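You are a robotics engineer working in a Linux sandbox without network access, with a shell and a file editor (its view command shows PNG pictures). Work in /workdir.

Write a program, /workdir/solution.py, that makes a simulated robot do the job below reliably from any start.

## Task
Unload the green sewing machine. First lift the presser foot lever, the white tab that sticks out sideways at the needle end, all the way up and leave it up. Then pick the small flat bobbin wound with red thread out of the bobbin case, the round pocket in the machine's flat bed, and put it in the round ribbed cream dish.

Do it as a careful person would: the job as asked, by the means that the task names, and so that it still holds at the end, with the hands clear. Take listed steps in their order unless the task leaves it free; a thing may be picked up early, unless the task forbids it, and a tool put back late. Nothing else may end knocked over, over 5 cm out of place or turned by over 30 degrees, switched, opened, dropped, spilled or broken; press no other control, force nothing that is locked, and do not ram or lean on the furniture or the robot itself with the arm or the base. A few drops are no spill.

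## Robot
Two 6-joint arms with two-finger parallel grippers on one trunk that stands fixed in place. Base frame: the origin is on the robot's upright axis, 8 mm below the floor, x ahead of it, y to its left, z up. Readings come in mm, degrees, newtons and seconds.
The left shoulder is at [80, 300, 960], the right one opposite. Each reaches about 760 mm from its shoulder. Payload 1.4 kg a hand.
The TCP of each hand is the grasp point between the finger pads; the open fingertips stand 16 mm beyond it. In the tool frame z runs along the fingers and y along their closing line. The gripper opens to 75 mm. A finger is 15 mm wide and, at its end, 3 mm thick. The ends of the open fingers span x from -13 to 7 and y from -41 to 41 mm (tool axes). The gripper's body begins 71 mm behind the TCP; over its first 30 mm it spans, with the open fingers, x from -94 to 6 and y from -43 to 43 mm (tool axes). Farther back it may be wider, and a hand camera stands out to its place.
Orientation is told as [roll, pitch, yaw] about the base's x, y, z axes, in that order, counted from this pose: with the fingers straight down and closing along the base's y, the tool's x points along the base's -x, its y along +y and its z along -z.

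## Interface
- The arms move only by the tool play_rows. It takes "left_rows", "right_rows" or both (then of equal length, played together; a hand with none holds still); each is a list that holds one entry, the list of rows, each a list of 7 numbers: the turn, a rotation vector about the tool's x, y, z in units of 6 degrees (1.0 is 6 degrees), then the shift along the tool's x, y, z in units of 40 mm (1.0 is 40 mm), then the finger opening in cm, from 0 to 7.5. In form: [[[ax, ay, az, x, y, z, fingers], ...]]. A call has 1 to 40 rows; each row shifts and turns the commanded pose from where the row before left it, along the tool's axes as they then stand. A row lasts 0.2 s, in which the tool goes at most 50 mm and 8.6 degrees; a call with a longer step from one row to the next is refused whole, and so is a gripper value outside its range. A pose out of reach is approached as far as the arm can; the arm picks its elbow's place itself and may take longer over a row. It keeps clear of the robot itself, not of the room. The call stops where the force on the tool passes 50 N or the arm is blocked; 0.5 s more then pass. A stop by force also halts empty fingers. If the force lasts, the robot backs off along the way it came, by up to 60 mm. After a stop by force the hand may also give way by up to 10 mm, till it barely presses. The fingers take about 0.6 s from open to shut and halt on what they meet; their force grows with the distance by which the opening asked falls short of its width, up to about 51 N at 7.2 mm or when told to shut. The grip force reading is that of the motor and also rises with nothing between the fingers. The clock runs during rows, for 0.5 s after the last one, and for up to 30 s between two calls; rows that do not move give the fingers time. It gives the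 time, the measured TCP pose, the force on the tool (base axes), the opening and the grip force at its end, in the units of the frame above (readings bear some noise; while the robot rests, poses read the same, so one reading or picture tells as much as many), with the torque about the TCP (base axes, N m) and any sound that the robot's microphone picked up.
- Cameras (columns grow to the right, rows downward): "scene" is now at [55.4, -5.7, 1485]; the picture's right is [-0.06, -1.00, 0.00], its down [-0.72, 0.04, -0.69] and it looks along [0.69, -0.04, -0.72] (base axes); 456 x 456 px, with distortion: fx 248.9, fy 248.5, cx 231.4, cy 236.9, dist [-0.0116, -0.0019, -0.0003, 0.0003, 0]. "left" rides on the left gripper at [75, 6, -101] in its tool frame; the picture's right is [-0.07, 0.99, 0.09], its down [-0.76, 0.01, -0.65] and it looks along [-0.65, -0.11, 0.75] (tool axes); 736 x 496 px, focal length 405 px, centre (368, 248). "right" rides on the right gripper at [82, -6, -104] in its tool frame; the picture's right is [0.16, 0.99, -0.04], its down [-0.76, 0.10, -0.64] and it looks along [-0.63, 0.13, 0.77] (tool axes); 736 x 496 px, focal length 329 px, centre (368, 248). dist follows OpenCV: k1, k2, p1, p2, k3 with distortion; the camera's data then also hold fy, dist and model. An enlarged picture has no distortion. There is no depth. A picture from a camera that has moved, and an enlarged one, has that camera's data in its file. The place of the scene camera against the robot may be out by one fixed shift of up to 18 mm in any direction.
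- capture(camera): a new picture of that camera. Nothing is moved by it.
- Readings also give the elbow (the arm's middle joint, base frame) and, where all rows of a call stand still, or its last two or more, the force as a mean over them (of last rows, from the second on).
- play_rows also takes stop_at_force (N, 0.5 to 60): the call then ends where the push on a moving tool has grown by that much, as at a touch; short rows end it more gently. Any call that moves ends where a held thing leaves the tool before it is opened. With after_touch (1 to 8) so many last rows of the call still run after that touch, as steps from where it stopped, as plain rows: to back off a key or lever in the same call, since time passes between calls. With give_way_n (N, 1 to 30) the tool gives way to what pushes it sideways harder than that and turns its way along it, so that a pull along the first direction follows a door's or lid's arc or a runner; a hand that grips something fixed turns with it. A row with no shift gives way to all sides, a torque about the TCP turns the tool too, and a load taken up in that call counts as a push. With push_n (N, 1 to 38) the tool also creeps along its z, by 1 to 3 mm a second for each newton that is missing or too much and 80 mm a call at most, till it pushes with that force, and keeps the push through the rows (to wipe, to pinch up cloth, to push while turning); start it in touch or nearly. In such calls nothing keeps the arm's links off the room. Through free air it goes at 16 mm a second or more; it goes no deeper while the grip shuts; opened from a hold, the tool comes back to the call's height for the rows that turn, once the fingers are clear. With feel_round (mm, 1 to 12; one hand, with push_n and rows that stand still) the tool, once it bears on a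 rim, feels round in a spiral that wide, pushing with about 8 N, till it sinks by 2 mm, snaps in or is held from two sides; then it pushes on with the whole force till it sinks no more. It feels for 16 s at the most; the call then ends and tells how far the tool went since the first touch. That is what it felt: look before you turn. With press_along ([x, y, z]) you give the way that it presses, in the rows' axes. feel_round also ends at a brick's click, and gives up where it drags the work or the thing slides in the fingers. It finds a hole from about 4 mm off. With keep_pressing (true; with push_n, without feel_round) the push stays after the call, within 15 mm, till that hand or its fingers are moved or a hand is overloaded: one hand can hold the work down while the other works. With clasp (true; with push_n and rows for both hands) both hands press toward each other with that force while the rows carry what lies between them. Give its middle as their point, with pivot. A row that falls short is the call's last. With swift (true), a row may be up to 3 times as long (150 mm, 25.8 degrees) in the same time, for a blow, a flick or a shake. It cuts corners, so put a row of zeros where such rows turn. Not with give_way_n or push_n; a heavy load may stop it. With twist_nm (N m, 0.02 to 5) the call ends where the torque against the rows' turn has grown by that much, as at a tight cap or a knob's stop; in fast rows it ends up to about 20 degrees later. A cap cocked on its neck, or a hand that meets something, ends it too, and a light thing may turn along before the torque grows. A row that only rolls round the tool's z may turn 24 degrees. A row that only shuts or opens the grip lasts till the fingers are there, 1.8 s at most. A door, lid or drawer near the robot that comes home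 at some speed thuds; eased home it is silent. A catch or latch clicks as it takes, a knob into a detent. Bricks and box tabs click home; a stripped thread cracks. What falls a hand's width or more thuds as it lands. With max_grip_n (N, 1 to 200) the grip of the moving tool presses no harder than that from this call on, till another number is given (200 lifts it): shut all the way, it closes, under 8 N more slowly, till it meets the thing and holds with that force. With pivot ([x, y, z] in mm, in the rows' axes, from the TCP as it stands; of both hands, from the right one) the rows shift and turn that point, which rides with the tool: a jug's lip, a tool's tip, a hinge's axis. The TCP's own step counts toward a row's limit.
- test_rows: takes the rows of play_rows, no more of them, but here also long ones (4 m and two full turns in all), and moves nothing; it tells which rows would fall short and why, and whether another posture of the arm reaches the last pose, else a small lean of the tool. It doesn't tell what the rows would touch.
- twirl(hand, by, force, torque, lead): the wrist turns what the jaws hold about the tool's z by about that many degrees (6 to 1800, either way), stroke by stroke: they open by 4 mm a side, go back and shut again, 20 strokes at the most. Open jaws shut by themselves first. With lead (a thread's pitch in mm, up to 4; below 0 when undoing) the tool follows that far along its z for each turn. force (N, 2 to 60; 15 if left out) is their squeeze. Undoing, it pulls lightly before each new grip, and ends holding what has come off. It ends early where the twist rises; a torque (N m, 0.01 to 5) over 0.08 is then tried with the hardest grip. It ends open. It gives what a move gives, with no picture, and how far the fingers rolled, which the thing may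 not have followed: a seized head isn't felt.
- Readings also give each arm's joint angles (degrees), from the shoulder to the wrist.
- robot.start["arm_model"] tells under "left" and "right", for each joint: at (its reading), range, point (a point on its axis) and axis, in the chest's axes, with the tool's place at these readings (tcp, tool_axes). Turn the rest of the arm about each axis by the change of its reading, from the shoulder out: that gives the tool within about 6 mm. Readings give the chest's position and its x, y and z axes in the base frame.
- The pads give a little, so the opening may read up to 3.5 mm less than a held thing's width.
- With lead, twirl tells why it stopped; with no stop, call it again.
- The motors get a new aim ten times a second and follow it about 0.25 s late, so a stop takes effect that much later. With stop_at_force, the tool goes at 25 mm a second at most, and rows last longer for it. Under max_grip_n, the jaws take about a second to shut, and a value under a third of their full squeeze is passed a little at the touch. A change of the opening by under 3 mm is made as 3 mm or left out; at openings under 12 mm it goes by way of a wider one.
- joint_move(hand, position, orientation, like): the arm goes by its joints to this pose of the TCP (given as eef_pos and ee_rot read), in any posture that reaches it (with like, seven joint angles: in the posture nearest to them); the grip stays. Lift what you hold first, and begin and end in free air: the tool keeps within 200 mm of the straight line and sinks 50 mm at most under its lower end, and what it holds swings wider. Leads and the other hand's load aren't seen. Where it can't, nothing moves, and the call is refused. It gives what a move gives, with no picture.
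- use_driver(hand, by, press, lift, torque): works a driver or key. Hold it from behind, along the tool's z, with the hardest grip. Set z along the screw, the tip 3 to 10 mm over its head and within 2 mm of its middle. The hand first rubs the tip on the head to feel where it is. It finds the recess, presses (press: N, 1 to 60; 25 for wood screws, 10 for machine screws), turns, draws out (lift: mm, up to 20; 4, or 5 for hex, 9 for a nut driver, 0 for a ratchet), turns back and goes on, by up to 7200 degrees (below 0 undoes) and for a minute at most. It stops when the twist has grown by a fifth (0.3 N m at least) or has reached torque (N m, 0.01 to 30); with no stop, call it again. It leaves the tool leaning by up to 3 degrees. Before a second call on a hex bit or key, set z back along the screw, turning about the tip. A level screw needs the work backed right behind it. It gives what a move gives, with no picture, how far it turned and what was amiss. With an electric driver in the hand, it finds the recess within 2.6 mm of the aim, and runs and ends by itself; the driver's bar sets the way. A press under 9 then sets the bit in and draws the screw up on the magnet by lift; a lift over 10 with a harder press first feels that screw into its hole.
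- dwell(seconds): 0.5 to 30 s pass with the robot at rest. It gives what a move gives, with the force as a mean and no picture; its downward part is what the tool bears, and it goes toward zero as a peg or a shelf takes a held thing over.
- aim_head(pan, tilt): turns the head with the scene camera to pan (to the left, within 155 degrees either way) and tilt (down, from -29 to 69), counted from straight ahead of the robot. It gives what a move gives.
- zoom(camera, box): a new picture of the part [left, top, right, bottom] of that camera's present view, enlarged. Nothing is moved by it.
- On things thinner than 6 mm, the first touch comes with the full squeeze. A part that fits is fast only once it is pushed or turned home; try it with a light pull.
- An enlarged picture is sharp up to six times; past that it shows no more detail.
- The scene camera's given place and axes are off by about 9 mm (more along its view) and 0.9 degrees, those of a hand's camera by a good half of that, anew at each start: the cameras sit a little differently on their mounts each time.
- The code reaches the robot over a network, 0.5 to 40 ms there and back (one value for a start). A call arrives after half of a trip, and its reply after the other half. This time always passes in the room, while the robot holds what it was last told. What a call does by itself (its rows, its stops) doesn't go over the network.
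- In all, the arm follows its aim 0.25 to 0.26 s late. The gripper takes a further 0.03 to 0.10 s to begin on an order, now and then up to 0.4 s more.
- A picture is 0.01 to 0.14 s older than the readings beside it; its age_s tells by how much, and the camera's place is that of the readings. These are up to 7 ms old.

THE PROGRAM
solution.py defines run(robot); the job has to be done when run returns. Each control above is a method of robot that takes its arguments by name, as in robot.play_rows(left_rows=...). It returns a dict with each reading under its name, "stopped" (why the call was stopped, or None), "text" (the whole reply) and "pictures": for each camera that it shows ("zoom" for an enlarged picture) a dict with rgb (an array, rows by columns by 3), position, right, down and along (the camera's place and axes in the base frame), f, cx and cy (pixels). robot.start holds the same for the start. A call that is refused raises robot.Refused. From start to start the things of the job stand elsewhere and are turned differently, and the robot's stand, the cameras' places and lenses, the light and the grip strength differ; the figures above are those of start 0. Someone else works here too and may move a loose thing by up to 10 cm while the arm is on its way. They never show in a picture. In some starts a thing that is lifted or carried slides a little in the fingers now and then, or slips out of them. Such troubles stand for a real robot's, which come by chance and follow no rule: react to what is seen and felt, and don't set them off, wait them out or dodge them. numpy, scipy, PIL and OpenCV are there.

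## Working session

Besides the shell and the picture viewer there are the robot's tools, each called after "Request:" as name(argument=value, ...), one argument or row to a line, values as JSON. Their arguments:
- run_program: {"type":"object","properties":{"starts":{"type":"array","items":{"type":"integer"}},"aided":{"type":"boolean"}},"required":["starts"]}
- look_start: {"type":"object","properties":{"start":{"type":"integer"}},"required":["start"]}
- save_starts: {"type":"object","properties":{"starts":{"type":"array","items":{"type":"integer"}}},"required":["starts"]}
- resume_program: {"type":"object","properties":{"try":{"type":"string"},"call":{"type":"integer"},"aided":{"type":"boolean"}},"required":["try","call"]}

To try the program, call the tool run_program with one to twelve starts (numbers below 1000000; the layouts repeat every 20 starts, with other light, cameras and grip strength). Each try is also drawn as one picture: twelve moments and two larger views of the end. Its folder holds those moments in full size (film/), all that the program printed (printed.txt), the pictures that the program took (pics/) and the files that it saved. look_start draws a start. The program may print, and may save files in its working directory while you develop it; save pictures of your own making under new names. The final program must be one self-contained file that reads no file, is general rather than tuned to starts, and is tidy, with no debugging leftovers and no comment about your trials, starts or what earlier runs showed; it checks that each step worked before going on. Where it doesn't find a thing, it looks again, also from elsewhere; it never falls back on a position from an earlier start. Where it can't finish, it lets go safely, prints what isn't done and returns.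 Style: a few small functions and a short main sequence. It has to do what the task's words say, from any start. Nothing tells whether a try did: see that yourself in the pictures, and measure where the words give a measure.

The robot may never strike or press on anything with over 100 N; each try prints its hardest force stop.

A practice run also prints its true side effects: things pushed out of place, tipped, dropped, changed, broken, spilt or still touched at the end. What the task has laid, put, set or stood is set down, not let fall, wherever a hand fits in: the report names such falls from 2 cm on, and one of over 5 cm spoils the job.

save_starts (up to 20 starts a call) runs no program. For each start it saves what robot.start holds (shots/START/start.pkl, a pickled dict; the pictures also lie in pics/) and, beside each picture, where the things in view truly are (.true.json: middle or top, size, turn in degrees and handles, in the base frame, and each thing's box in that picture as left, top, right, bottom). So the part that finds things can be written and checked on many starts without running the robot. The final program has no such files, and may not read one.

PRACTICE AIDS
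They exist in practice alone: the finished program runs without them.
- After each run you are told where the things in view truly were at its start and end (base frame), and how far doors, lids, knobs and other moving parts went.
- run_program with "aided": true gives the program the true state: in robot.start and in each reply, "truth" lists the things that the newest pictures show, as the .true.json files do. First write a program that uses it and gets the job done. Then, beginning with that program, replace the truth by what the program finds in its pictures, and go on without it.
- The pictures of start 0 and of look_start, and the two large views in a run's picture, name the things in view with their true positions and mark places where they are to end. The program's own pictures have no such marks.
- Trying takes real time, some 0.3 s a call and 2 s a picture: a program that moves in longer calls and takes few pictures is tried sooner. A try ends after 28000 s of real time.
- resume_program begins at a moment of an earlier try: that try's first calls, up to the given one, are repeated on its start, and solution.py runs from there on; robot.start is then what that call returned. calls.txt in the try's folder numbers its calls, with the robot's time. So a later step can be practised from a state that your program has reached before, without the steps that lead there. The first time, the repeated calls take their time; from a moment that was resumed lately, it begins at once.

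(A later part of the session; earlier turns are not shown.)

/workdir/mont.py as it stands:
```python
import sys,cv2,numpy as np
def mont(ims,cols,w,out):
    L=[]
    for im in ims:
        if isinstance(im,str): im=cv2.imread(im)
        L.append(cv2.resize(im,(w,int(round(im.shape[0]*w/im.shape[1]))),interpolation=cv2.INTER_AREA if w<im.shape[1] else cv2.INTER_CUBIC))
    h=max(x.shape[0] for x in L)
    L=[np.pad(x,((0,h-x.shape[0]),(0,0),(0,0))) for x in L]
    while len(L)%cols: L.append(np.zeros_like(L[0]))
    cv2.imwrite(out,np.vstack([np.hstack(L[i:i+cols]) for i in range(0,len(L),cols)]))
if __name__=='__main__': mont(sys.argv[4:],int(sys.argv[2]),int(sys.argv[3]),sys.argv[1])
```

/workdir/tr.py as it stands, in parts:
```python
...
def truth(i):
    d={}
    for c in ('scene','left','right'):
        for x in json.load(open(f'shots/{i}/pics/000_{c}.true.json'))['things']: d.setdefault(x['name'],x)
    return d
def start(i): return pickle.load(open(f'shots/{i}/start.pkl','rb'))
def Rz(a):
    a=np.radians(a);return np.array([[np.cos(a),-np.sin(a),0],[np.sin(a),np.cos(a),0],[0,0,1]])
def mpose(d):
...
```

View /workdir/v/a.png

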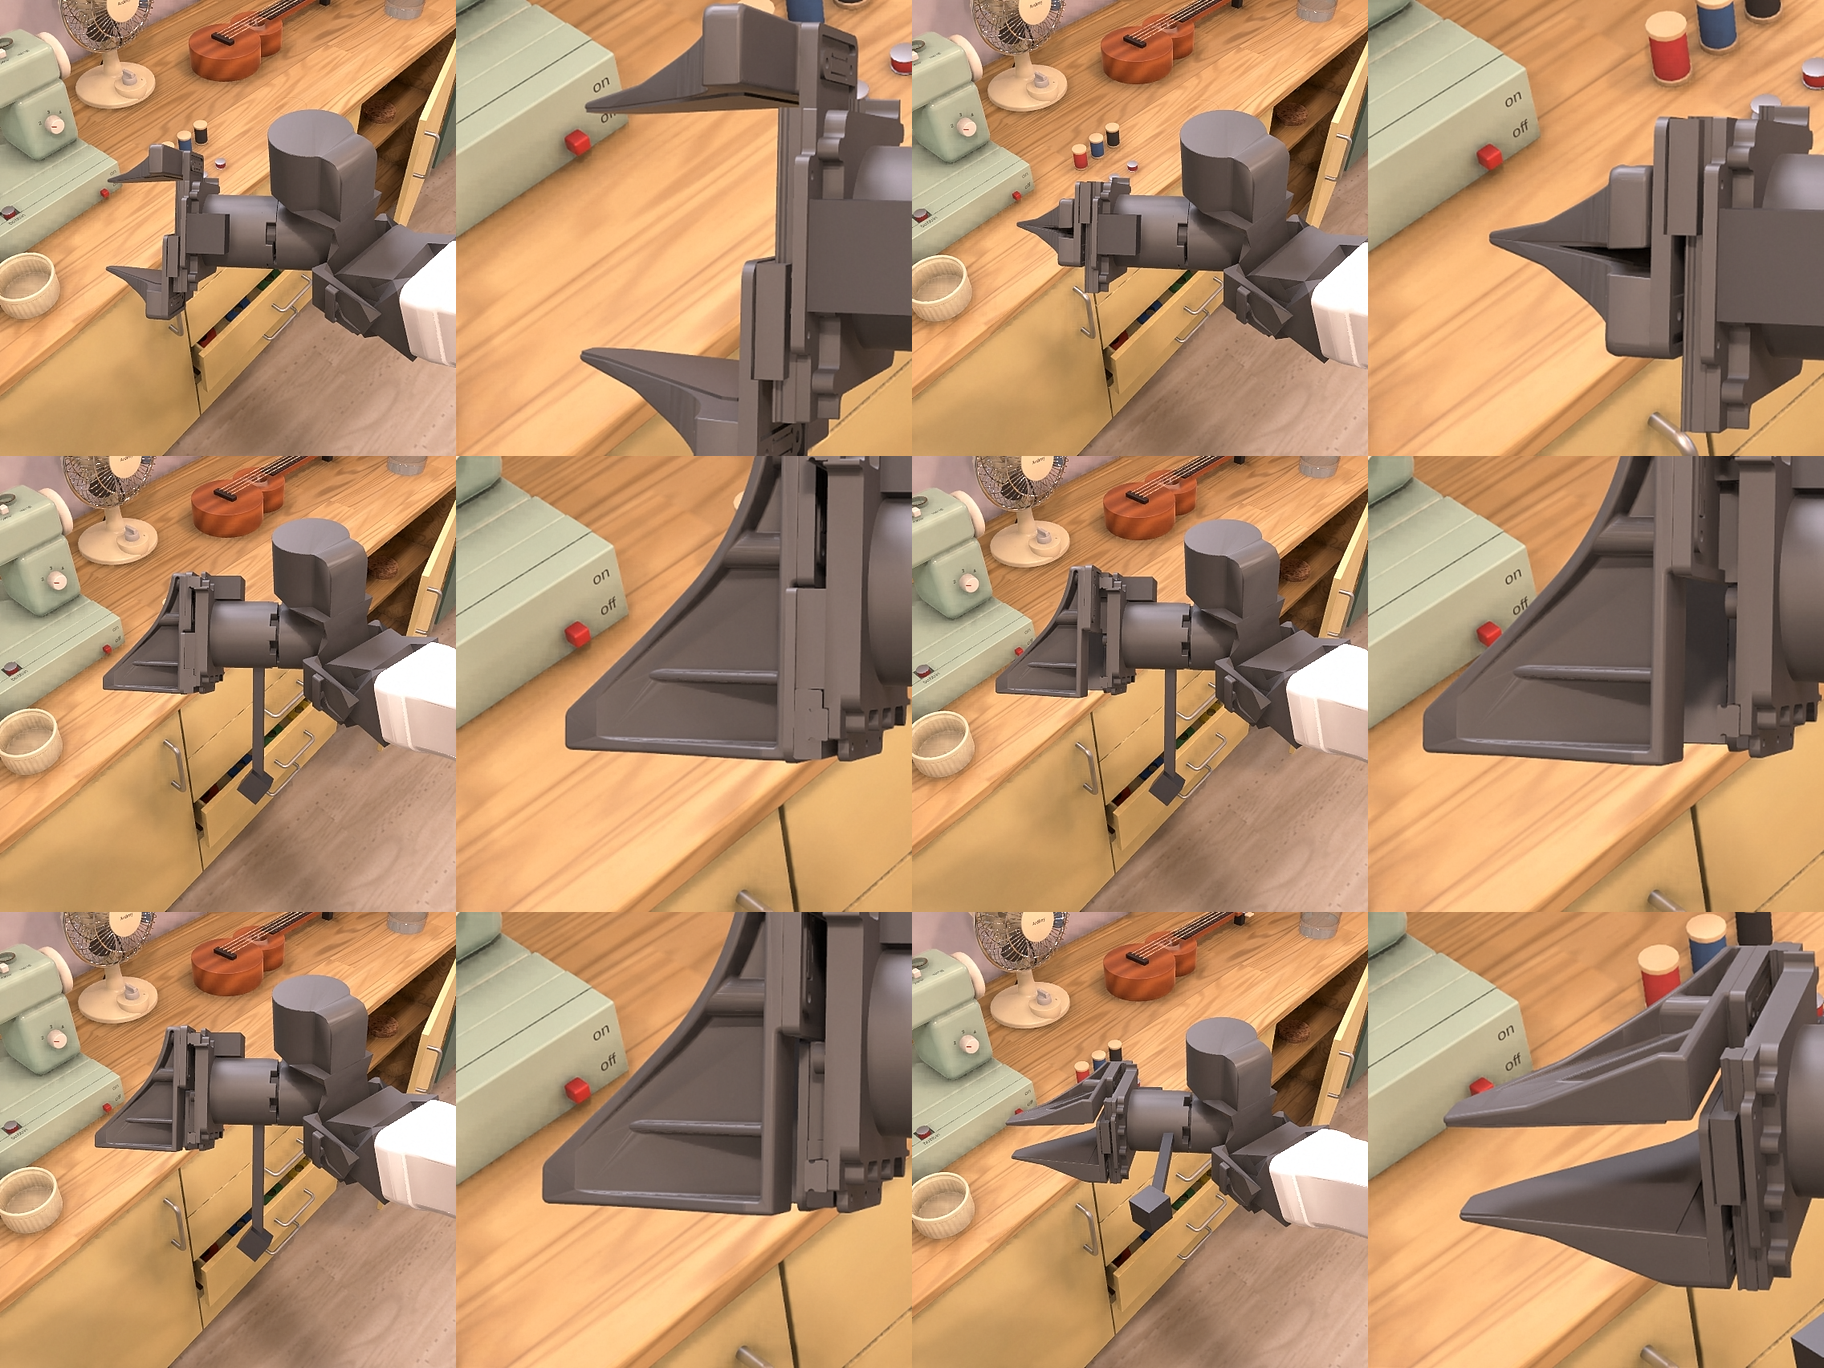

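View /workdir/v/b.png

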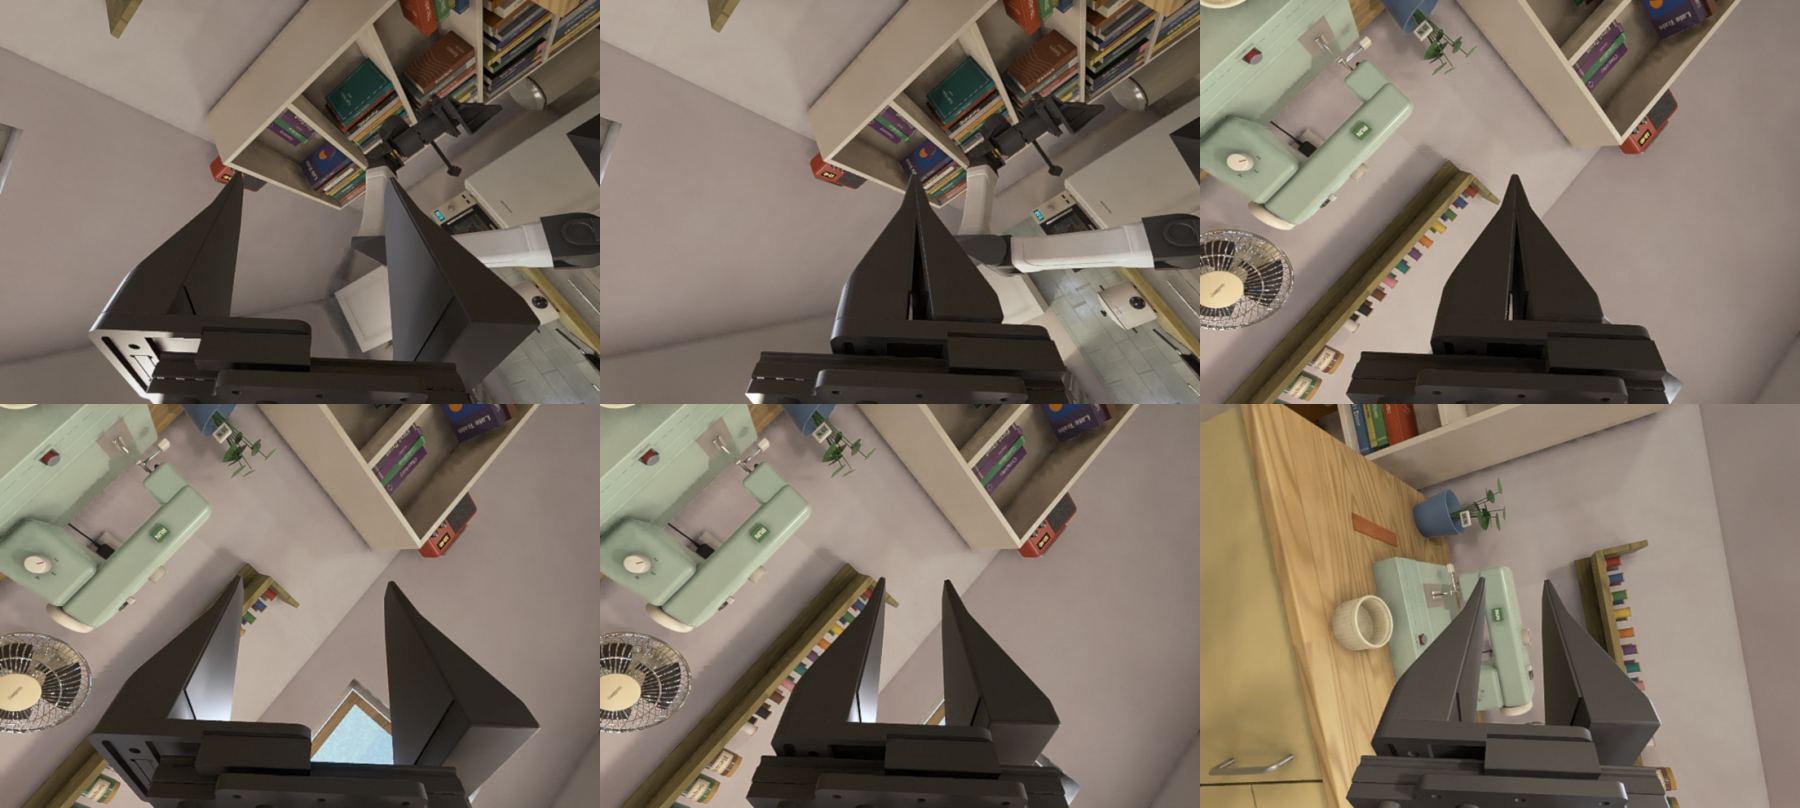

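```bash
cd /workdir; cat > dims.py <<'E'
import json,cv2,numpy as np
from scipy.optimize import least_squares
from scipy.spatial.transform import Rotation as Rot
from tr import *
from mont import mont
def load(p):
    c={k:np.array(v) if isinstance(v,list) else v for k,v in json.load(open(p+'.json')).items()};c['rgb']=cv2.imread(p+'.png')[:,:,::-1].copy();return c
def proj(c,P):
    v=(np.atleast_2d(P)-c['position'])@np.array([c['right'],c['down'],c['along']]).T
    return v[:,:2]/v[:,2:]*c['f']+[c['cx'],c['cy']]
def rbox(lo,hi,r):
    g=np.array([[np.cos(a)*np.cos(b),np.sin(a)*np.cos(b),np.sin(b)] for a in np.radians(np.arange(0,360,15)+.01) for b in np.radians(np.arange(-90,91,15)*.999+.01)])
    return np.where(g>0,np.array(hi)-r,np.array(lo)+r)+r*g
def cyl(c,r,z0,z1):
    a=np.radians(np.arange(0,360,10));return np.array([[c[0]+r*np.cos(t),c[1]+r*np.sin(t),z] for t in a for z in (z0,z1)])
if __name__=='__main__':
  k=456/600
  obs={0:[(0,(-135,190,60),(118,474)),(0,(-135,190,0),(123,512)),(0,(-135,-190,60),(540,434)),(2,(-100,10,66),(318,303)),(1,(17,165,109),(314,332)),(0,(-38,30,220),(292,239)),(0,(-141,-145,18),(486,474))],
     9:[(0,(-135,190,60),(304,551)),(0,(-135,190,0),(307,591)),(0,(-135,-190,60),(523,320)),(2,(-100,10,66),(298,307)),(1,(17,165,109),(328,344)),(0,(-38,30,220),(318,242)),(0,(-141,-145,18),(501,378))]}
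  un={0:[(1,(391,386)),(1,(540,375)),(1,(574,531)),(1,(413,545)),(2,(278,290)),(2,(346,284)),(2,(358,339)),(2,(286,346))],9:[(1,(350,384)),(1,(546,482)),(2,(80,366)),(2,(252,325)),(2,(303,353)),(2,(346,317))]}
  out=[]
  for i in (0,9):
    cs=[load(f'runs/002_start{i}/pics/00{j}_zoom') for j in (1,2,3)]
    o,a,_=mpose(truth(i))
    def T(x,P): return (np.atleast_2d(P)@(Rot.from_rotvec(x[3:]).as_matrix()@Rz(a)).T)+o+x[:3]
    f=lambda x:np.concatenate([proj(cs[j],T(x,P))[0]-np.array(u)*k for j,P,u in obs[i]])
    s=least_squares(f,np.zeros(6));print(s.x[:3].round(1),np.degrees(s.x[3:]).round(2),s.fun.round(1))
    for j,u in un[i]:
        print(least_squares(lambda q:proj(cs[j],T(s.x,[q[0],q[1],60]))[0]-np.array(u)*k,[0,0]).x.round(1))
    parts=[rbox((-135,-190,0),(-65,190,60),.1),rbox((-65,-190,0),(135,190,60),6),rbox((-30,-190,190),(70,140,250),12),rbox((-35,-190,60),(75,-90,200),12),rbox((-20,75,125),(50,140,200),8),rbox((7,153,103),(27,177,115),3),cyl((-100,10),10.5,54,66)]
    for c in cs:
        im=cv2.resize(c['rgb'][:,:,::-1],None,fx=2,fy=2)
        for P in parts:
            h=cv2.convexHull((proj(c,T(s.x,P))*2*16).astype(np.int32));cv2.polylines(im,[h],True,(255,0,255),1,cv2.LINE_AA,4)
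        out.append(im)
  mont(out,3,600,'v/a.png')
E
python3 dims.py
```

```text
[-8.2 -4.8 -1.7] [-0.96 -0.88  0.67] [ 0.3 -2.2 -0.5  1.   1.4 -0.4  0.1  0.3 -0.2 -0.  -0.1  1.3 -0.9 -0.6]
[ 38.4 135.6]
[37.7 76.7]
[-49.6  75.6]
[-49.7 135.5]
[-86.3  21.4]
[-86.2  -3.5]
[-113.2   -2.2]
[-113.5   23.7]
[-6.7 -5.7 -9.1] [-0.26  0.75 -0.47] [ 0.4 -2.  -0.4  1.2  0.8 -0.5 -0.5 -0.7 -0.4  0.6  1.4  0.8 -0.1  0.8]
[ 39.1 137. ]
[-50.2 135.2]
[-49.6  76.1]
[-88.4  22.1]
[-112.    23.7]
[-114.3   -1.4]
```

View /workdir/v/a.png

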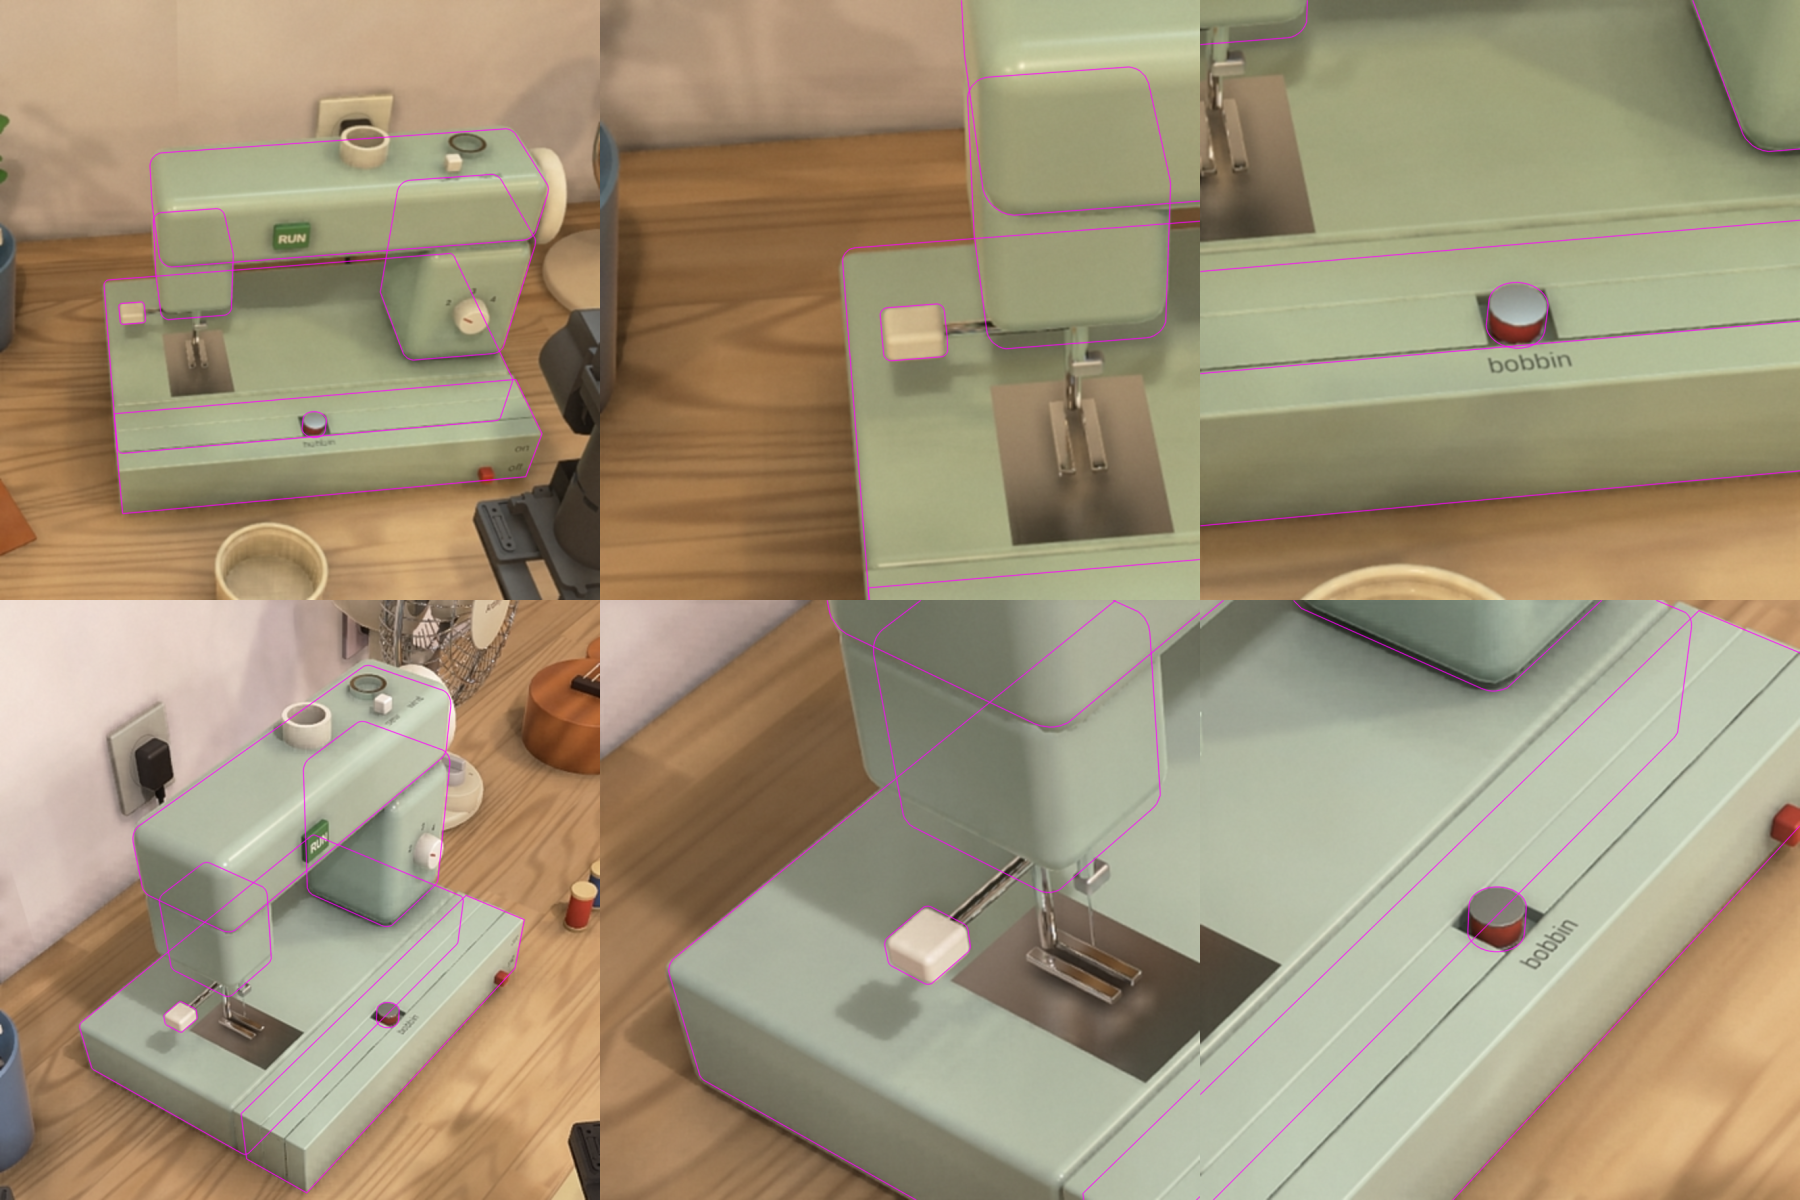

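```bash
cd /workdir; cat > plan.py <<'E'
import itertools
import cv2
import numpy as np
from scipy.optimize import least_squares, minimize
from scipy.spatial.transform import Rotation

UP = np.array([0.0, 0.0, 1.0])
FINGERS_DOWN = np.diag([-1.0, 1.0, -1.0])
ARM_BASE = {"left": np.array([60.0, 300.0, 960.0]), "right": np.array([60.0, -300.0, 960.0])}
UPPER_ARM, FOREARM, WRIST_LINK = 264.0, 252.3, 74.0
WRIST = np.array([-43.7, 0.0, -166.4])
HAND_BALLS = np.array([(x, y, -66, 12) for x in (-4, -44, -84) for y in (-38, 0, 38)]
                      + [(80, 0, -103, 22), (35, 0, -110, 10), (-44, 0, -110, 38), (-44, 0, -166, 40)], float)
BODY = [((-135, -190, 0), (-50, 190, 60), 0.5), ((-65, -190, 0), (135, 190, 60), 6),
        ((-30, -190, 190), (70, 140, 250), 12), ((-35, -190, 55), (75, -90, 200), 12),
        ((-25, 75, 135), (65, 140, 200), 10)]
TAB = np.array([17.0, 165.0, 109.0])
POCKET = np.array([-100.0, 10.0, 60.0])

def unit(v):
    return v / np.linalg.norm(v, axis=-1, keepdims=True)
def turn(vector):
    return Rotation.from_rotvec(vector, degrees=True).as_matrix()
def turn_of(matrix):
    return Rotation.from_matrix(matrix).as_rotvec(degrees=True)
def attitude(yaw, lean, roll=0.0):
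    return turn([0, 0, yaw]) @ turn([0, -lean, 0]) @ FINGERS_DOWN @ turn([0, 0, roll])
def bearing(v):
    return np.degrees(np.arctan2(v[1], v[0]))

def posture(side, place, axes):
    wrist = place + axes @ WRIST
    out = unit((wrist - ARM_BASE[side]) * [1, 1, 0])
    across = np.cross(UP, out)
    link = unit(axes[:, 2] - across * (axes[:, 2] @ across))
    under = np.cross(across, link)
    shoulder, knuckle = ARM_BASE[side] + 20 * out, wrist - WRIST_LINK * link
    span = np.linalg.norm(knuckle - shoulder)
    bend = np.arccos(np.clip((span**2 - UPPER_ARM**2 - FOREARM**2) / (2 * UPPER_ARM * FOREARM), -1, 1))
    lift = (np.arctan2((knuckle - shoulder) @ out, (knuckle - shoulder)[2])
            - np.arctan2(FOREARM * np.sin(bend), UPPER_ARM + FOREARM * np.cos(bend)))
    elbow = shoulder + UPPER_ARM * (out * np.sin(lift) + UP * np.cos(lift))
    joints = np.degrees([lift, bend + 0.24, np.arctan2(link @ out, link[2]) % (2 * np.pi) - lift - bend - 0.24,
                         np.arcsin(axes[:, 2] @ across),
                         np.arctan2(np.cross(under, axes[:, 0]) @ axes[:, 2], under @ axes[:, 0])])
    slack = min(UPPER_ARM + FOREARM - span, *(joints - [-35, -90, -85, -80, -115]), *([115, 168, 85, 80, 115] - joints))
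    balls = [(*(wrist - 60 * under), 36), (*knuckle, 45), (*(knuckle + elbow) / 2, 50)]
    posture.j=joints
    return slack, np.array(balls)

class Room:
    def __init__(s,o,yaw): s.origin=o;s.yaw=yaw;s.axes=turn([0,0,yaw]);s.dish=None
    def at(s,p): return s.origin+np.asarray(p,float)@s.axes.T
    def clearance(s,balls):
        p=(balls[:,:3]-s.origin)@s.axes
        gaps=[p[:,2]]+[np.linalg.norm(p-np.clip(p,lo,hi),axis=1) for lo,hi,_ in BODY+[((60,-900,0),(900,900,900),0)]]
        if s.dish is not None:
            d=balls[:,:3]-s.dish[:3]
            gaps.append(np.hypot(np.maximum(np.hypot(d[:,0],d[:,1])-s.dish[3],0),np.maximum(d[:,2],0)))
        return np.min(np.array(gaps)-balls[:,3])
def margins(side,room,place,axes):
    slack,balls=posture(side,place,axes)
    hand=np.c_[place+HAND_BALLS[:,:3]@axes.T,HAND_BALLS[:,3]]
    return slack,room.clearance(np.vstack([balls,hand]))
def strain(side,room,place,axes):
    slack,gap=margins(side,room,place,axes)
    return max(0,18-slack)**2+max(0,30-gap)**2/2
def best_attitude(side,room,target,point,yaws,leans,roll,liked):
    opts=[]
    for yaw,lean in itertools.product(yaws,leans):
        axes=attitude(yaw,lean,roll)
        opts.append((strain(side,room,target-axes@point,axes)+liked(yaw,lean),yaw,lean))
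    c,yaw,lean=min(opts)
    return c,attitude(yaw,lean,roll),yaw,lean
HOOK=np.array([-1,20,4.]);PINCH=np.array([2,0,11.])
def lever_plan(side,room):
    return best_attitude(side,room,room.at(TAB)-6*UP,HOOK,room.yaw+np.arange(-60,16,3),range(64,91,2),-90,lambda y,l:(y-room.yaw+20)**2/20+(l-80)**2/4)
def pinch_plan(side,room,target):
    b=bearing(target-ARM_BASE[side])
    return best_attitude(side,room,target,PINCH,b+np.arange(-60,61,10),range(10,70,2),0,lambda y,l:(y-b)**2/100+(l-25)**2/10)
def between(a,b,n):
    rv=turn_of(a[1].T@b[1])
    return [(a[0]+(b[0]-a[0])*t,a[1]@turn(rv*t)) for t in np.linspace(0,1,n+1)]
def route(side,room,a,b):
    opts=[]
    for up,front in itertools.product((0,40,80,140),(0,50,100)):
        top=max(a[0][2],b[0][2])+up
        way=[a]+[(np.r_[p[:2],top]-front*room.axes[:,0],R) for p,R in (a,b)]+[b]
        c=np.mean([strain(side,room,*q) for s,e in zip(way,way[1:]) for q in between(s,e,8)])
        g=min(margins(side,room,*q)[1] for q in between(way[1],way[2],12))
        opts.append((c+max(0,60-g)**2/2+(up+front)/5,up,front,way))
    return min(opts,key=lambda o:o[0])
E
cat > tplan.py <<'E'
from plan import *
from tr import *
for i in range(20):
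    d=truth(i);o,a,_=mpose(d);room=Room(o,a);r=d['ramekin'];room.dish=np.r_[r['centre'][:2],r['foot_top_z'][1],r['size'][0]/2]
    s=start(i)
    def show(n,h,pl,t,pt):
        m=margins(h,room,t-pl[1]@pt,pl[1]);print(f'  {n} {h[0]} c{pl[0]:.0f} y{pl[2]-a:.0f} l{pl[3]} m{np.round(m)}',end='')
    print(i,end='')
    h,pl=min(((h,lever_plan(h,room)) for h in ARM_BASE),key=lambda x:x[1][0]);show('L',h,pl,room.at(TAB)-6*UP,HOOK)
    p0=(np.array(s[h+'_eef_pos']),Rotation.from_euler('xyz',s[h+'_ee_rot'],degrees=True).as_matrix()@FINGERS_DOWN)
    c,up,fr,way=route(h,room,p0,(room.at(TAB)+15*UP-pl[1]@(HOOK+[0,0,70]),pl[1]))
    print(' rt',up,fr,np.min([margins(h,room,*q) for s_,e in zip(way,way[1:]) for q in between(s_,e,8)],0).round(),end='')
    t=room.at(POCKET)+5*UP
    h,pl=min(((h,pinch_plan(h,room,t)) for h in ARM_BASE),key=lambda x:x[1][0]);show('B',h,pl,t,PINCH)
    t=np.r_[room.dish[:2],o[2]+18];show('D',h,pinch_plan(h,room,t),t,PINCH);print()
E
time python3 tplan.py
```

```text
0  L l c391 y-12 l86 m[ 1. 18.] rt 0 100 [19. 44.]  B r c22 y11 l40 m[21. 36.]  D r c0 y21 l24 m[53. 34.]
1  L l c39 y-30 l76 m[13. 33.] rt 0 50 [-2. 62.]  B l c9 y-90 l22 m[39. 26.]  D l c0 y-95 l24 m[64. 33.]
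2  L l c60 y-27 l78 m[10. 29.] rt 80 0 [-4. 60.]  B l c3 y-93 l22 m[40. 28.]  D l c0 y-101 l24 m[62. 31.]
3  L l c145 y-6 l84 m[ 9. 20.] rt 0 50 [18. 49.]  B r c22 y18 l40 m[24. 32.]  D r c0 y31 l24 m[49. 34.]
4  L r c3 y-24 l78 m[28. 29.] rt 0 0 [12. 71.]  B r c21 y-14 l38 m[34. 30.]  D r c0 y-28 l24 m[61. 33.]
5  L r c3 y-24 l78 m[28. 29.] rt 0 0 [13. 71.]  B r c63 y-32 l50 m[18. 42.]  D r c0 y-16 l24 m[63. 33.]
6  L l c10 y-33 l80 m[17. 29.] rt 0 0 [12. 76.]  B l c56 y-91 l38 m[15. 22.]  D l c0 y-96 l24 m[58. 33.]
7  L r c3 y-24 l78 m[26. 29.] rt 0 0 [12. 71.]  B r c215 y-4 l64 m[13. 23.]  D r c0 y-33 l24 m[53. 36.]
8  L r c3 y-24 l78 m[29. 29.] rt 0 0 [15. 71.]  B r c36 y-27 l44 m[18. 34.]  D r c0 y-15 l24 m[64. 32.]
9  L r c3 y-24 l78 m[27. 29.] rt 0 0 [11. 71.]  B r c96 y-35 l56 m[21. 41.]  D r c0 y-8 l24 m[56. 35.]
10  L l c12 y-33 l80 m[16. 29.] rt 0 0 [13. 67.]  B l c24 y-92 l32 m[18. 24.]  D l c0 y-98 l24 m[60. 32.]
11  L r c3 y-24 l78 m[20. 29.] rt 0 0 [14. 71.]  B r c53 y-26 l48 m[18. 42.]  D r c0 y1 l24 m[65. 32.]
12  L l c3 y-24 l78 m[25. 29.] rt 0 0 [12. 71.]  B l c438 y-63 l60 m[18.  5.]  D l c2 y-47 l26 m[25. 28.]
13  L l c53 y-27 l78 m[11. 29.] rt 80 0 [-4. 72.]  B l c4 y-92 l22 m[40. 28.]  D l c0 y-107 l24 m[29. 33.]
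14  L l c4 y-27 l78 m[17. 29.] rt 0 50 [14. 39.]  B r c77 y-10 l52 m[20. 28.]  D r c1 y-13 l24 m[51. 29.]
15  L l c23 y-9 l80 m[16. 25.] rt 0 0 [13. 59.]  B r c39 y14 l44 m[16. 42.]  D r c15 y38 l34 m[21. 26.]
16  L l c142 y-24 l78 m[ 6. 29.] rt 80 0 [-12.  65.]  B l c4 y-95 l22 m[46. 28.]  D l c0 y-107 l24 m[43. 30.]
17  L r c3 y-24 l78 m[27. 29.] rt 0 0 [13. 71.]  B r c122 y-36 l60 m[19. 32.]  D r c1 y-26 l24 m[57. 29.]
18  L r c3 y-24 l78 m[27. 29.] rt 0 0 [15. 71.]  B r c44 y-25 l46 m[20. 39.]  D r c0 y-2 l24 m[62. 31.]
19  L l c19 y-12 l80 m[16. 25.] rt 0 0 [13. 59.]  B r c37 y11 l44 m[17. 44.]  D r c0 y28 l24 m[37. 34.]
real	0m8.386s
user	0m8.335s
sys	0m0.132s
```

```bash
cd /workdir; ls; ls runs
```

```text
base.py
dims.py
mont.py
pics
plan.py
runs
shots
solution.py
start0
tplan.py
tr.py
v
002_start0
002_start9
003_start12
```

```bash
cd /workdir; df -h . | tail -1; cat > aided.py <<'E'

import pickle
LOG=[];TR={}
def note(r):
    for x in r.get('truth') or []: TR[x['name']]=x
    return r
class Arm:
    def __init__(s,robot,side):
        s.robot,s.side,s.r=robot,side,robot.start
        s.aim=s.home=s.pose;s.opening=75
    @property
    def pose(s): return np.array(s.r[s.side+'_eef_pos'],float),Rotation.from_euler('xyz',s.r[s.side+'_ee_rot'],degrees=True).as_matrix()@FINGERS_DOWN
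    def move(s,*poses,opening=None,step=35,still=0,tag='',**kw):
        if opening is not None: s.opening=opening
        rows=[]
        for g in poses or [s.aim]:
            n=int(max(np.linalg.norm(g[0]-s.aim[0])/step,np.linalg.norm(turn_of(s.aim[1].T@g[1]))/7))+1
            w=between(s.aim,g,n)
            rows+=[[*(turn_of(a[1].T@b[1])/6),*((b[0]-a[0])@a[1]/40),s.opening/10] for a,b in zip(w,w[1:])]
            s.aim=g
        rows+=[[0]*6+[s.opening/10]]*still
        rows=np.array(rows).tolist()
        for i in range(0,len(rows),40):
            s.r=note(s.robot.play_rows(**{s.side+'_rows':[rows[i:i+40]]},**kw))
            if s.r['stopped']: break
        p,R=s.pose
        print(tag,s.side[0],'t',s.r['time_s'],p.round(1),'err',(p-s.aim[0]).round(1),turn_of(R@s.aim[1].T).round(1),'F',s.r[s.side+'_force'],'w',s.r[s.side+'_gripper_width'],'J',s.r[s.side+'_joint angles'],s.r['stopped'],[k+':'+str(v) for k,v in s.r.items() if not k.startswith(('left_','right_','chest','head','time','text','truth','pictures','stopped'))])
    def reach(s,p,R,tol=1.5,**kw):
        s.move((p,R),**kw)
        for _ in range(4):
            e=p-s.pose[0]
            if np.linalg.norm(e)<tol: break
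            s.move((s.aim[0]+e*.8,R),tag='  corr')
def project(c,P):
    v=(np.asarray(P)-c['position'])@np.array([c['right'],c['down'],c['along']]).T
    return v[...,:2]/v[...,2:]*c['f']+[c['cx'],c['cy']]
def snap(robot,cam,tag,arm=None,at=None,size=0):
    if at is None or cam!='scene':
        c=note(robot.capture(camera=cam))['pictures'][cam]
        LOG.append(dict(tag=tag,pic=c,pose=arm and arm.pose,width=arm and arm.r[arm.side+'_gripper_width'],truth=dict(TR),cam=cam))
    else: c=robot.start['pictures']['scene']
    if at is not None:
        u=project(c,at);w=size*c['f']/((at-c['position'])@c['along']);H,W=c['rgb'].shape[:2]
        box=[int(max(0,u[0]-w*W/H)),int(max(0,u[1]-w)),int(min(W,u[0]+w*W/H)),int(min(H,u[1]+w))]
        z=note(robot.zoom(camera=cam,box=box))['pictures']['zoom']
        LOG.append(dict(tag=tag+'_z',pic=z,pose=arm and arm.pose,width=arm and arm.r[arm.side+'_gripper_width'],truth=dict(TR),cam=cam))
def run(robot):
    try: job(robot)
    finally: pickle.dump(LOG,open('log.pkl','wb'))
def job(robot):
    note(robot.start);arms={h:Arm(robot,h) for h in ARM_BASE}
    l=TR['presser foot lever'];h=np.array(l['handles'][0]);v=h-l['centre']
    a=bearing(v)-85.2
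    def mk(): return Room(h-turn([0,0,a])@TAB,a)
    room=mk()
    L=arms['left']
    if np.linalg.norm((L.pose[0]-room.origin)[:2])<380:
        L.home=(np.array([300,10,1000.]),attitude(-50,40))
        L.move((L.aim[0]+[-30,0,70],L.aim[1]),L.home,tag='park')
    snap(robot,'scene','full')
    snap(robot,'scene','machine',at=room.at([0,0,110]),size=290)
    if 'sewing machine' in TR: a=TR['sewing machine']['yaw']+90
    elif 'wound bobbin' in TR: a=TR['wound bobbin']['yaw']-90
    room=mk();r=TR['ramekin'];room.dish=np.r_[r['centre'][:2],r['foot_top_z'][1],r['size'][0]/2]
    snap(robot,'scene','dish',at=room.dish[:3],size=90)
    snap(robot,'scene','tab',at=room.at(TAB),size=80)
    side,pl=min(((s,lever_plan(s,room)) for s in ARM_BASE),key=lambda x:x[1][0]);A=arms[side];R=pl[1]
    hook=room.at(TAB)-16*UP-R@HOOK
    far=(hook+15*UP-R[:,2]*70,R)
    A.move(*route(side,room,A.aim,far)[3][1:],opening=40,still=2,tag='far')
    snap(robot,side,'lever_far',A,room.at(TAB),45)
    A.reach(hook-R[:,2]*35,R,tag='near')
    snap(robot,side,'lever_near',A,room.at(TAB),40)
    A.reach(hook,R,tag='in',step=10)
    snap(robot,side,'lever_in',A,room.at(TAB),30)
    for k in range(9):
        A.move((A.aim[0]+5*UP,R),tag='lift',still=2);print('   now',TR['presser foot lever']['now'])
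    snap(robot,side,'lever_top',A,room.at(TAB)+13*UP,30)
    A.move((hook+13*UP,R),tag='lower',step=10);print('   now',TR['presser foot lever']['now'])
    A.move((hook+13*UP-R[:,2]*40,R),tag='out',step=10);print('   now',TR['presser foot lever']['now'])
    A.move(far,still=2,tag='far')
    snap(robot,side,'lever_after',A,room.at(TAB),45)
    t=room.at(POCKET)+5*UP
    if 'wound bobbin' in TR: t=np.array(TR['wound bobbin']['centre'])+5*UP
    s2,pl=min(((s,pinch_plan(s,room,t)) for s in ARM_BASE),key=lambda x:x[1][0])
    if s2!=side: A.move(*route(side,room,A.aim,A.home)[3][1:],tag='home')
    side=s2;A=arms[side];R=pl[1];g=t-R@PINCH
    hov=(g+30*UP-R[:,2]*25,R)
    A.move(*route(side,room,A.aim,hov)[3][1:],opening=40,still=2,tag='hover')
    snap(robot,side,'bob_far',A,t,45)
    snap(robot,'scene','bob_scene',A,t,120)
    A.reach(g+16*UP,R,tag='near')
    snap(robot,side,'bob_near',A,t,30)
    A.reach(g,R,tag='down',step=5)
    snap(robot,side,'bob_in',A,t,25)
    A.move(opening=0,still=2,tag='shut')
    snap(robot,side,'bob_shut',A,t,25)
    A.move((g+35*UP,R),tag='up',step=10)
    snap(robot,side,'bob_up',A,t+35*UP,25)
    snap(robot,'scene','full_up',A)
    r=TR['ramekin'];room.dish=np.r_[r['centre'][:2],r['foot_top_z'][1],r['size'][0]/2]
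    t=np.r_[room.dish[:2],room.origin[2]+18];R=pinch_plan(side,room,t)[1];g=t-R@PINCH
    A.move(*route(side,room,A.aim,(g+75*UP,R))[3][1:],still=2,tag='dishhover')
    snap(robot,side,'dish_far',A)
    snap(robot,'scene','dish_scene',A,t,120)
    A.reach(g+15*UP,R,step=10,tag='in')
    for k in range(5):
        A.move((A.aim[0]-4*UP,R),still=2,tag='sink');print('   bob',TR.get('wound bobbin'))
    snap(robot,side,'dish_in',A)
    A.move(opening=28,still=2,tag='open')
    A.move((g+75*UP,R),step=15,tag='out')
    snap(robot,side,'dish_after',A)
    A.move(*route(side,room,A.aim,A.home)[3][1:],tag='home')
    snap(robot,'scene','end_dish',at=room.dish[:3],size=90)
    snap(robot,'scene','end_tab',at=room.at(TAB),size=80)
    print(TR.get('wound bobbin'),TR['ramekin'],TR['presser foot lever'])
    print('\n'*3000)
E
cat plan.py aided.py > solution.py
```

```text
/dev/vda        252G  1.5G   80G   2% /
```

Request:
run_program(
  starts=[9,1,0],
  aided=true,
)

```text
start 9: the program ran to its end; ended at 59 s after 77 calls; force stops 0; side effects: none; picture: runs/004_start9/film.png
truly, at the start (base frame, mm): presser foot lever middle [715.0, 28.0, 889.0], slid to 13.2 (shut 0.0, open 13.0); wound bobbin middle [735.0, -145.0, 849.0], turned 138.0 degrees; ramekin middle [371.0, -42.0, 810.0], turned -51.0 degrees; stiff leather strap middle [511.0, 27.0, 790.0], turned -59.0 degrees; book middle [430.0, 487.0, 774.0], turned -43.0 degrees; book middle [429.0, 488.0, 739.0], turned -42.0 degrees; potted money plant middle [705.0, 256.0, 914.0], turned -76.0 degrees; book middle [430.0, 487.0, 711.0], turned -43.0 degrees; book middle [429.0, 489.0, 684.0], turned -42.0 degrees; sewing run key middle [765.0, -82.0, 1009.0], slid to -0.0 (shut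 0.0, open 3.0)
truly, at the end (base frame, mm): presser foot lever middle [740.0, 41.0, 889.0], slid to 13.2 (shut 0.0, open 13.0); wound bobbin middle [753.0, -132.0, 849.0], turned 113.0 degrees; ramekin middle [371.0, -42.0, 810.0], turned -51.0 degrees; stiff leather strap middle [511.0, 27.0, 790.0], turned -59.0 degrees; book middle [430.0, 487.0, 774.0], turned -43.0 degrees; book middle [429.0, 488.0, 739.0], turned -42.0 degrees; potted money plant middle [705.0, 256.0, 914.0], turned -76.0 degrees; book middle [430.0, 487.0, 711.0], turned -43.0 degrees; book middle [429.0, 489.0, 684.0], turned -42.0 degrees; needle bar middle [752.0, 1.0, 902.0], slid to -0.0 (shut 0.0, open 19.0)
truly, parts that move: presser foot lever slides from 0 (shut) to 13 (open) mm: 13.2 at the start, 13.2 to 13.2 on the way, 13.2 at the end; sewing run key slides from 0 (shut) to 3 (open) mm: -0 at the start, -0 to -0 on the way, -0 at the end; needle bar slides from 0 (shut) to 19 (open) mm: -0 at the start, -0 to -0 on the way, -0 at the end; sewing machine switch slides from 0 (shut) to 22 (open) mm: -0 at the start, -0 to -0 on the way, -0 at the end; bobbin winder switch slides from 0 (shut) to 22 (open) mm: 0 at the start, 0 to 0 on the way, 0 at the end; stitch length dial turns from 0 (shut) to 120 (open) degrees: 0 at the start, 0 to 0 on the way, 0 at the end; hand wheel turns from 0 (shut) to 360 (open) degrees: -0 at the start, -0 to -0 on the way, -0 at the end; left craft sideboard door turns from 0 (shut) to 100 (open) degrees: 0 at the start, 0 to 0 on the way, 0 at the end

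start 1: the program crashed; ended at 30 s after 35 calls; force stops 0; side effects: none; picture: runs/004_start1/film.png
truly, at the start (base frame, mm): presser foot lever middle [467.0, 459.0, 874.0], slid to 13.2 (shut 0.0, open 13.0); ramekin middle [505.0, 205.0, 797.0], turned -121.0 degrees; needle bar middle [501.0, 435.0, 888.0], slid to -0.0 (shut 0.0, open 19.0); stiff leather strap middle [259.0, 371.0, 775.0], turned -38.0 degrees; sewing machine middle [605.0, 428.0, 910.0], turned -7.0 degrees; potted money plant middle [286.0, 626.0, 899.0], turned -7.0 degrees; stitch length dial middle [739.0, 367.0, 899.0], turned to 0.0 degrees (shut 0.0, open 120.0); hand wheel middle [808.0, 424.0, 979.0], turned to -0.0 degrees (shut 0.0, open 360.0)
truly, at the end (base frame, mm): presser foot lever middle [467.0, 459.0, 874.0], slid to 13.1 (shut 0.0, open 13.0); wound bobbin middle [583.0, 330.0, 834.0], turned 173.0 degrees; ramekin middle [505.0, 205.0, 797.0], turned -121.0 degrees; needle bar middle [501.0, 435.0, 888.0], slid to -0.0 (shut 0.0, open 19.0); sewing run key middle [571.0, 398.0, 994.0], slid to -0.0 (shut 0.0, open 3.0); stiff leather strap middle [259.0, 371.0, 775.0], turned -38.0 degrees; sewing machine middle [605.0, 428.0, 910.0], turned -7.0 degrees; potted money plant middle [286.0, 626.0, 899.0], turned -7.0 degrees; stitch length dial middle [739.0, 367.0, 899.0], turned to 0.0 degrees (shut 0.0, open 120.0); hand wheel middle [808.0, 424.0, 979.0], turned to -0.0 degrees (shut 0.0, open 360.0)
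truly, parts that move: presser foot lever slides from 0 (shut) to 13 (open) mm: 13.2 at the start, 13 to 13.2 on the way, 13.1 at the end; needle bar slides from 0 (shut) to 19 (open) mm: -0 at the start, -0 to -0 on the way, -0 at the end; stitch length dial turns from 0 (shut) to 120 (open) degrees: 0 at the start, 0 to 0 on the way, 0 at the end; hand wheel turns from 0 (shut) to 360 (open) degrees: -0 at the start, -0 to -0 on the way, -0 at the end; sewing run key slides from 0 (shut) to 3 (open) mm: -0 at the start, -0 to -0 on the way, -0 at the end
0.6] F [3.0, 0.7, -6.7] w 40.3 J [-13.7, 16.3, 0.0, 155.6, -58.7, 127.4, 100.8] None ["left joints allow a turn about the tool's z of:[220.0, -10.0]"]
   now 13.1
lift l t 23.3 [436.1 460.3 896.2] err [ -9.5  -4.3 -29.8] [-1.4  6.4 -0.7] F [2.0, 0.4, -7.3] w 40.3 J [-13.8, 14.8, 0.0, 155.6, -56.3, 127.2, 100.7] None ["left joints allow a turn about the tool's z of:[220.0, -10.0]"]
   now 13.1
lift l t 24.4 [434.7 459.3 897. ] err [-10.9  -5.3 -34. ] [-1.7  7.2 -0.9] F [1.9, 1.3, -8.0] w 40.3 J [-13.7, 13.5, 0.0, 155.5, -54.0, 127.2, 100.7] None ["left joints allow a turn about the tool's z of:[220.0, -10.0]"]
   now 13.0
lower l t 25.9 [441.7 462.1 893.6] err [-2.7 -2.1 -6.8] [-0.3  2.2 -0.7] F [-2.5, 0.4, 3.7] w 40.0 J [-13.8, 21.2, 0.0, 155.9, -67.3, 127.3, 100.6] None ["left joints allow a turn about the tool's z of:[220.0, -10.0]"]
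   now 13.1
out l t 27.4 [422.  433.9 910.5] err [1.  0.7 0.4] [ 0.1  0.2 -0.3] F [1.8, 1.9, -1.8] w 40.0 J [-8.0, 14.3, 0.0, 161.8, -66.8, 133.1, 103.3] None ["left joints allow a turn about the tool's z of:[220.0, -10.0]"]
   now 13.1
far l t 28.5 [405.1 411.1 921.4] err [1.6 1.2 2.1] [ 0.1 -0.1 -0.3] F [3.4, 0.6, -3.0] w 40.0 J [-2.5, 6.5, 0.0, 165.5, -60.9, 138.3, 106.1] None ["left joints allow a turn about the tool's z of:[230.0, -10.0]"]
hover l t 29.8 [395.6 354.8 918.3] err [-175.8   23.4   15.2] [-54.5 -75.7 107.7] F [-0.8, 0.2, 3.5] w 40.0 J [13.0, 2.6, 0.0, 164.4, -45.4, 152.2, 118.0] None ['left hand out of reach, approached as far as the arm can:row 2 (row 2: joint 6 at its end (1 is at the shoulder); short by 10.0 mm and 0.0 degrees)', "left joints allow a turn about the tool's z of:[240.0, 0.0]"]
Traceback (most recent call last):
  File "solution.py", line 140, in run
    try: job(robot)
         ~~~^^^^^^^
  File "solution.py", line 182, in job
    snap(robot,side,'bob_far',A,t,45)
    ~~~~^^^^^^^^^^^^^^^^^^^^^^^^^^^^^
  File "solution.py", line 137, in snap
    z=note(robot.zoom(camera=cam,box=box))['pictures']['zoom']
           ~~~~~~~~~~^^^^^^^^^^^^^^^^^^^^
Refused: -242 is not a number from 0 to 496

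start 0: the program ran to its end; ended at 63 s after 78 calls; force stops 0; side effects: none; picture: runs/004_start0/film.png
truly, at the start (base frame, mm): presser foot lever middle [781.0, -22.0, 888.0], slid to 13.2 (shut 0.0, open 13.0); wound bobbin middle [671.0, -158.0, 848.0], turned 92.0 degrees; ramekin middle [530.0, -101.0, 811.0], turned 142.0 degrees; empty bobbin middle [549.0, -473.0, 794.0], turned -88.0 degrees; sewing machine switch middle [636.0, -314.0, 806.0], slid to -0.0 (shut 0.0, open 22.0); full bobbin middle [551.0, -523.0, 794.0], turned -88.0 degrees; thread spool middle [630.0, -504.0, 810.0], turned -88.0 degrees; stiff leather strap middle [660.0, 144.0, 789.0], turned -63.0 degrees; stitch length dial middle [733.0, -305.0, 913.0], turned to 0.0 degrees (shut 0.0, open 120.0); thread spool middle [632.0, -549.0, 810.0], turned -88.0 degrees; sewing run key middle [737.0, -135.0, 1008.0], slid to -0.0 (shut 0.0, open 3.0); sewing machine middle [772.0, -164.0, 924.0], turned -88.0 degrees; hand wheel middle [800.0, -365.0, 993.0], turned to -0.0 degrees (shut 0.0, open 360.0)
truly, at the end (base frame, mm): presser foot lever middle [781.0, -22.0, 888.0], slid to 13.2 (shut 0.0, open 13.0); wound bobbin middle [528.0, -104.0, 802.0], turned 102.0 degrees; ramekin middle [530.0, -101.0, 811.0], turned 142.0 degrees; empty bobbin middle [549.0, -473.0, 794.0], turned -88.0 degrees; sewing machine switch middle [636.0, -314.0, 806.0], slid to -0.0 (shut 0.0, open 22.0); full bobbin middle [551.0, -523.0, 794.0], turned -88.0 degrees; thread spool middle [628.0, -459.0, 810.0], turned -88.0 degrees; thread spool middle [630.0, -504.0, 810.0], turned -88.0 degrees; stiff leather strap middle [660.0, 144.0, 789.0], turned -63.0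 degrees; stitch length dial middle [733.0, -305.0, 913.0], turned to 0.0 degrees (shut 0.0, open 120.0); thread spool middle [632.0, -549.0, 810.0], turned -88.0 degrees; sewing run key middle [737.0, -135.0, 1008.0], slid to -0.0 (shut 0.0, open 3.0); sewing machine middle [772.0, -164.0, 924.0], turned -88.0 degrees; hand wheel middle [800.0, -365.0, 993.0], turned to 0.0 degrees (shut 0.0, open 360.0); needle bar middle [763.0, -60.0, 902.0], slid to -0.0 (shut 0.0, open 19.0)
truly, parts that move: presser foot lever slides from 0 (shut) to 13 (open) mm: 13.2 at the start, 13.1 to 13.2 on the way, 13.2 at the end; sewing machine switch slides from 0 (shut) to 22 (open) mm: -0 at the start, -0 to -0 on the way, -0 at the end; stitch length dial turns from 0 (shut) to 120 (open) degrees: 0 at the start, 0 to 0 on the way, 0 at the end; sewing run key slides from 0 (shut) to 3 (open) mm: -0 at the start, -0 to -0 on the way, -0 at the end; hand wheel turns from 0 (shut) to 360 (open) degrees: -0 at the start, -0 to -0 on the way, 0 at the end; bobbin winder switch slides from 0 (shut) to 22 (open) mm: 0 at the start, 0 to 0 on the way, 0 at the end; needle bar slides from 0 (shut) to 19 (open) mm: -0 at the start, -0 to -0 on the way, -0 at the end; left craft sideboard door turns from 0 (shut) to 100 (open) degrees: 0 at the start, 0 to 0 on the way, 0 at the end
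```

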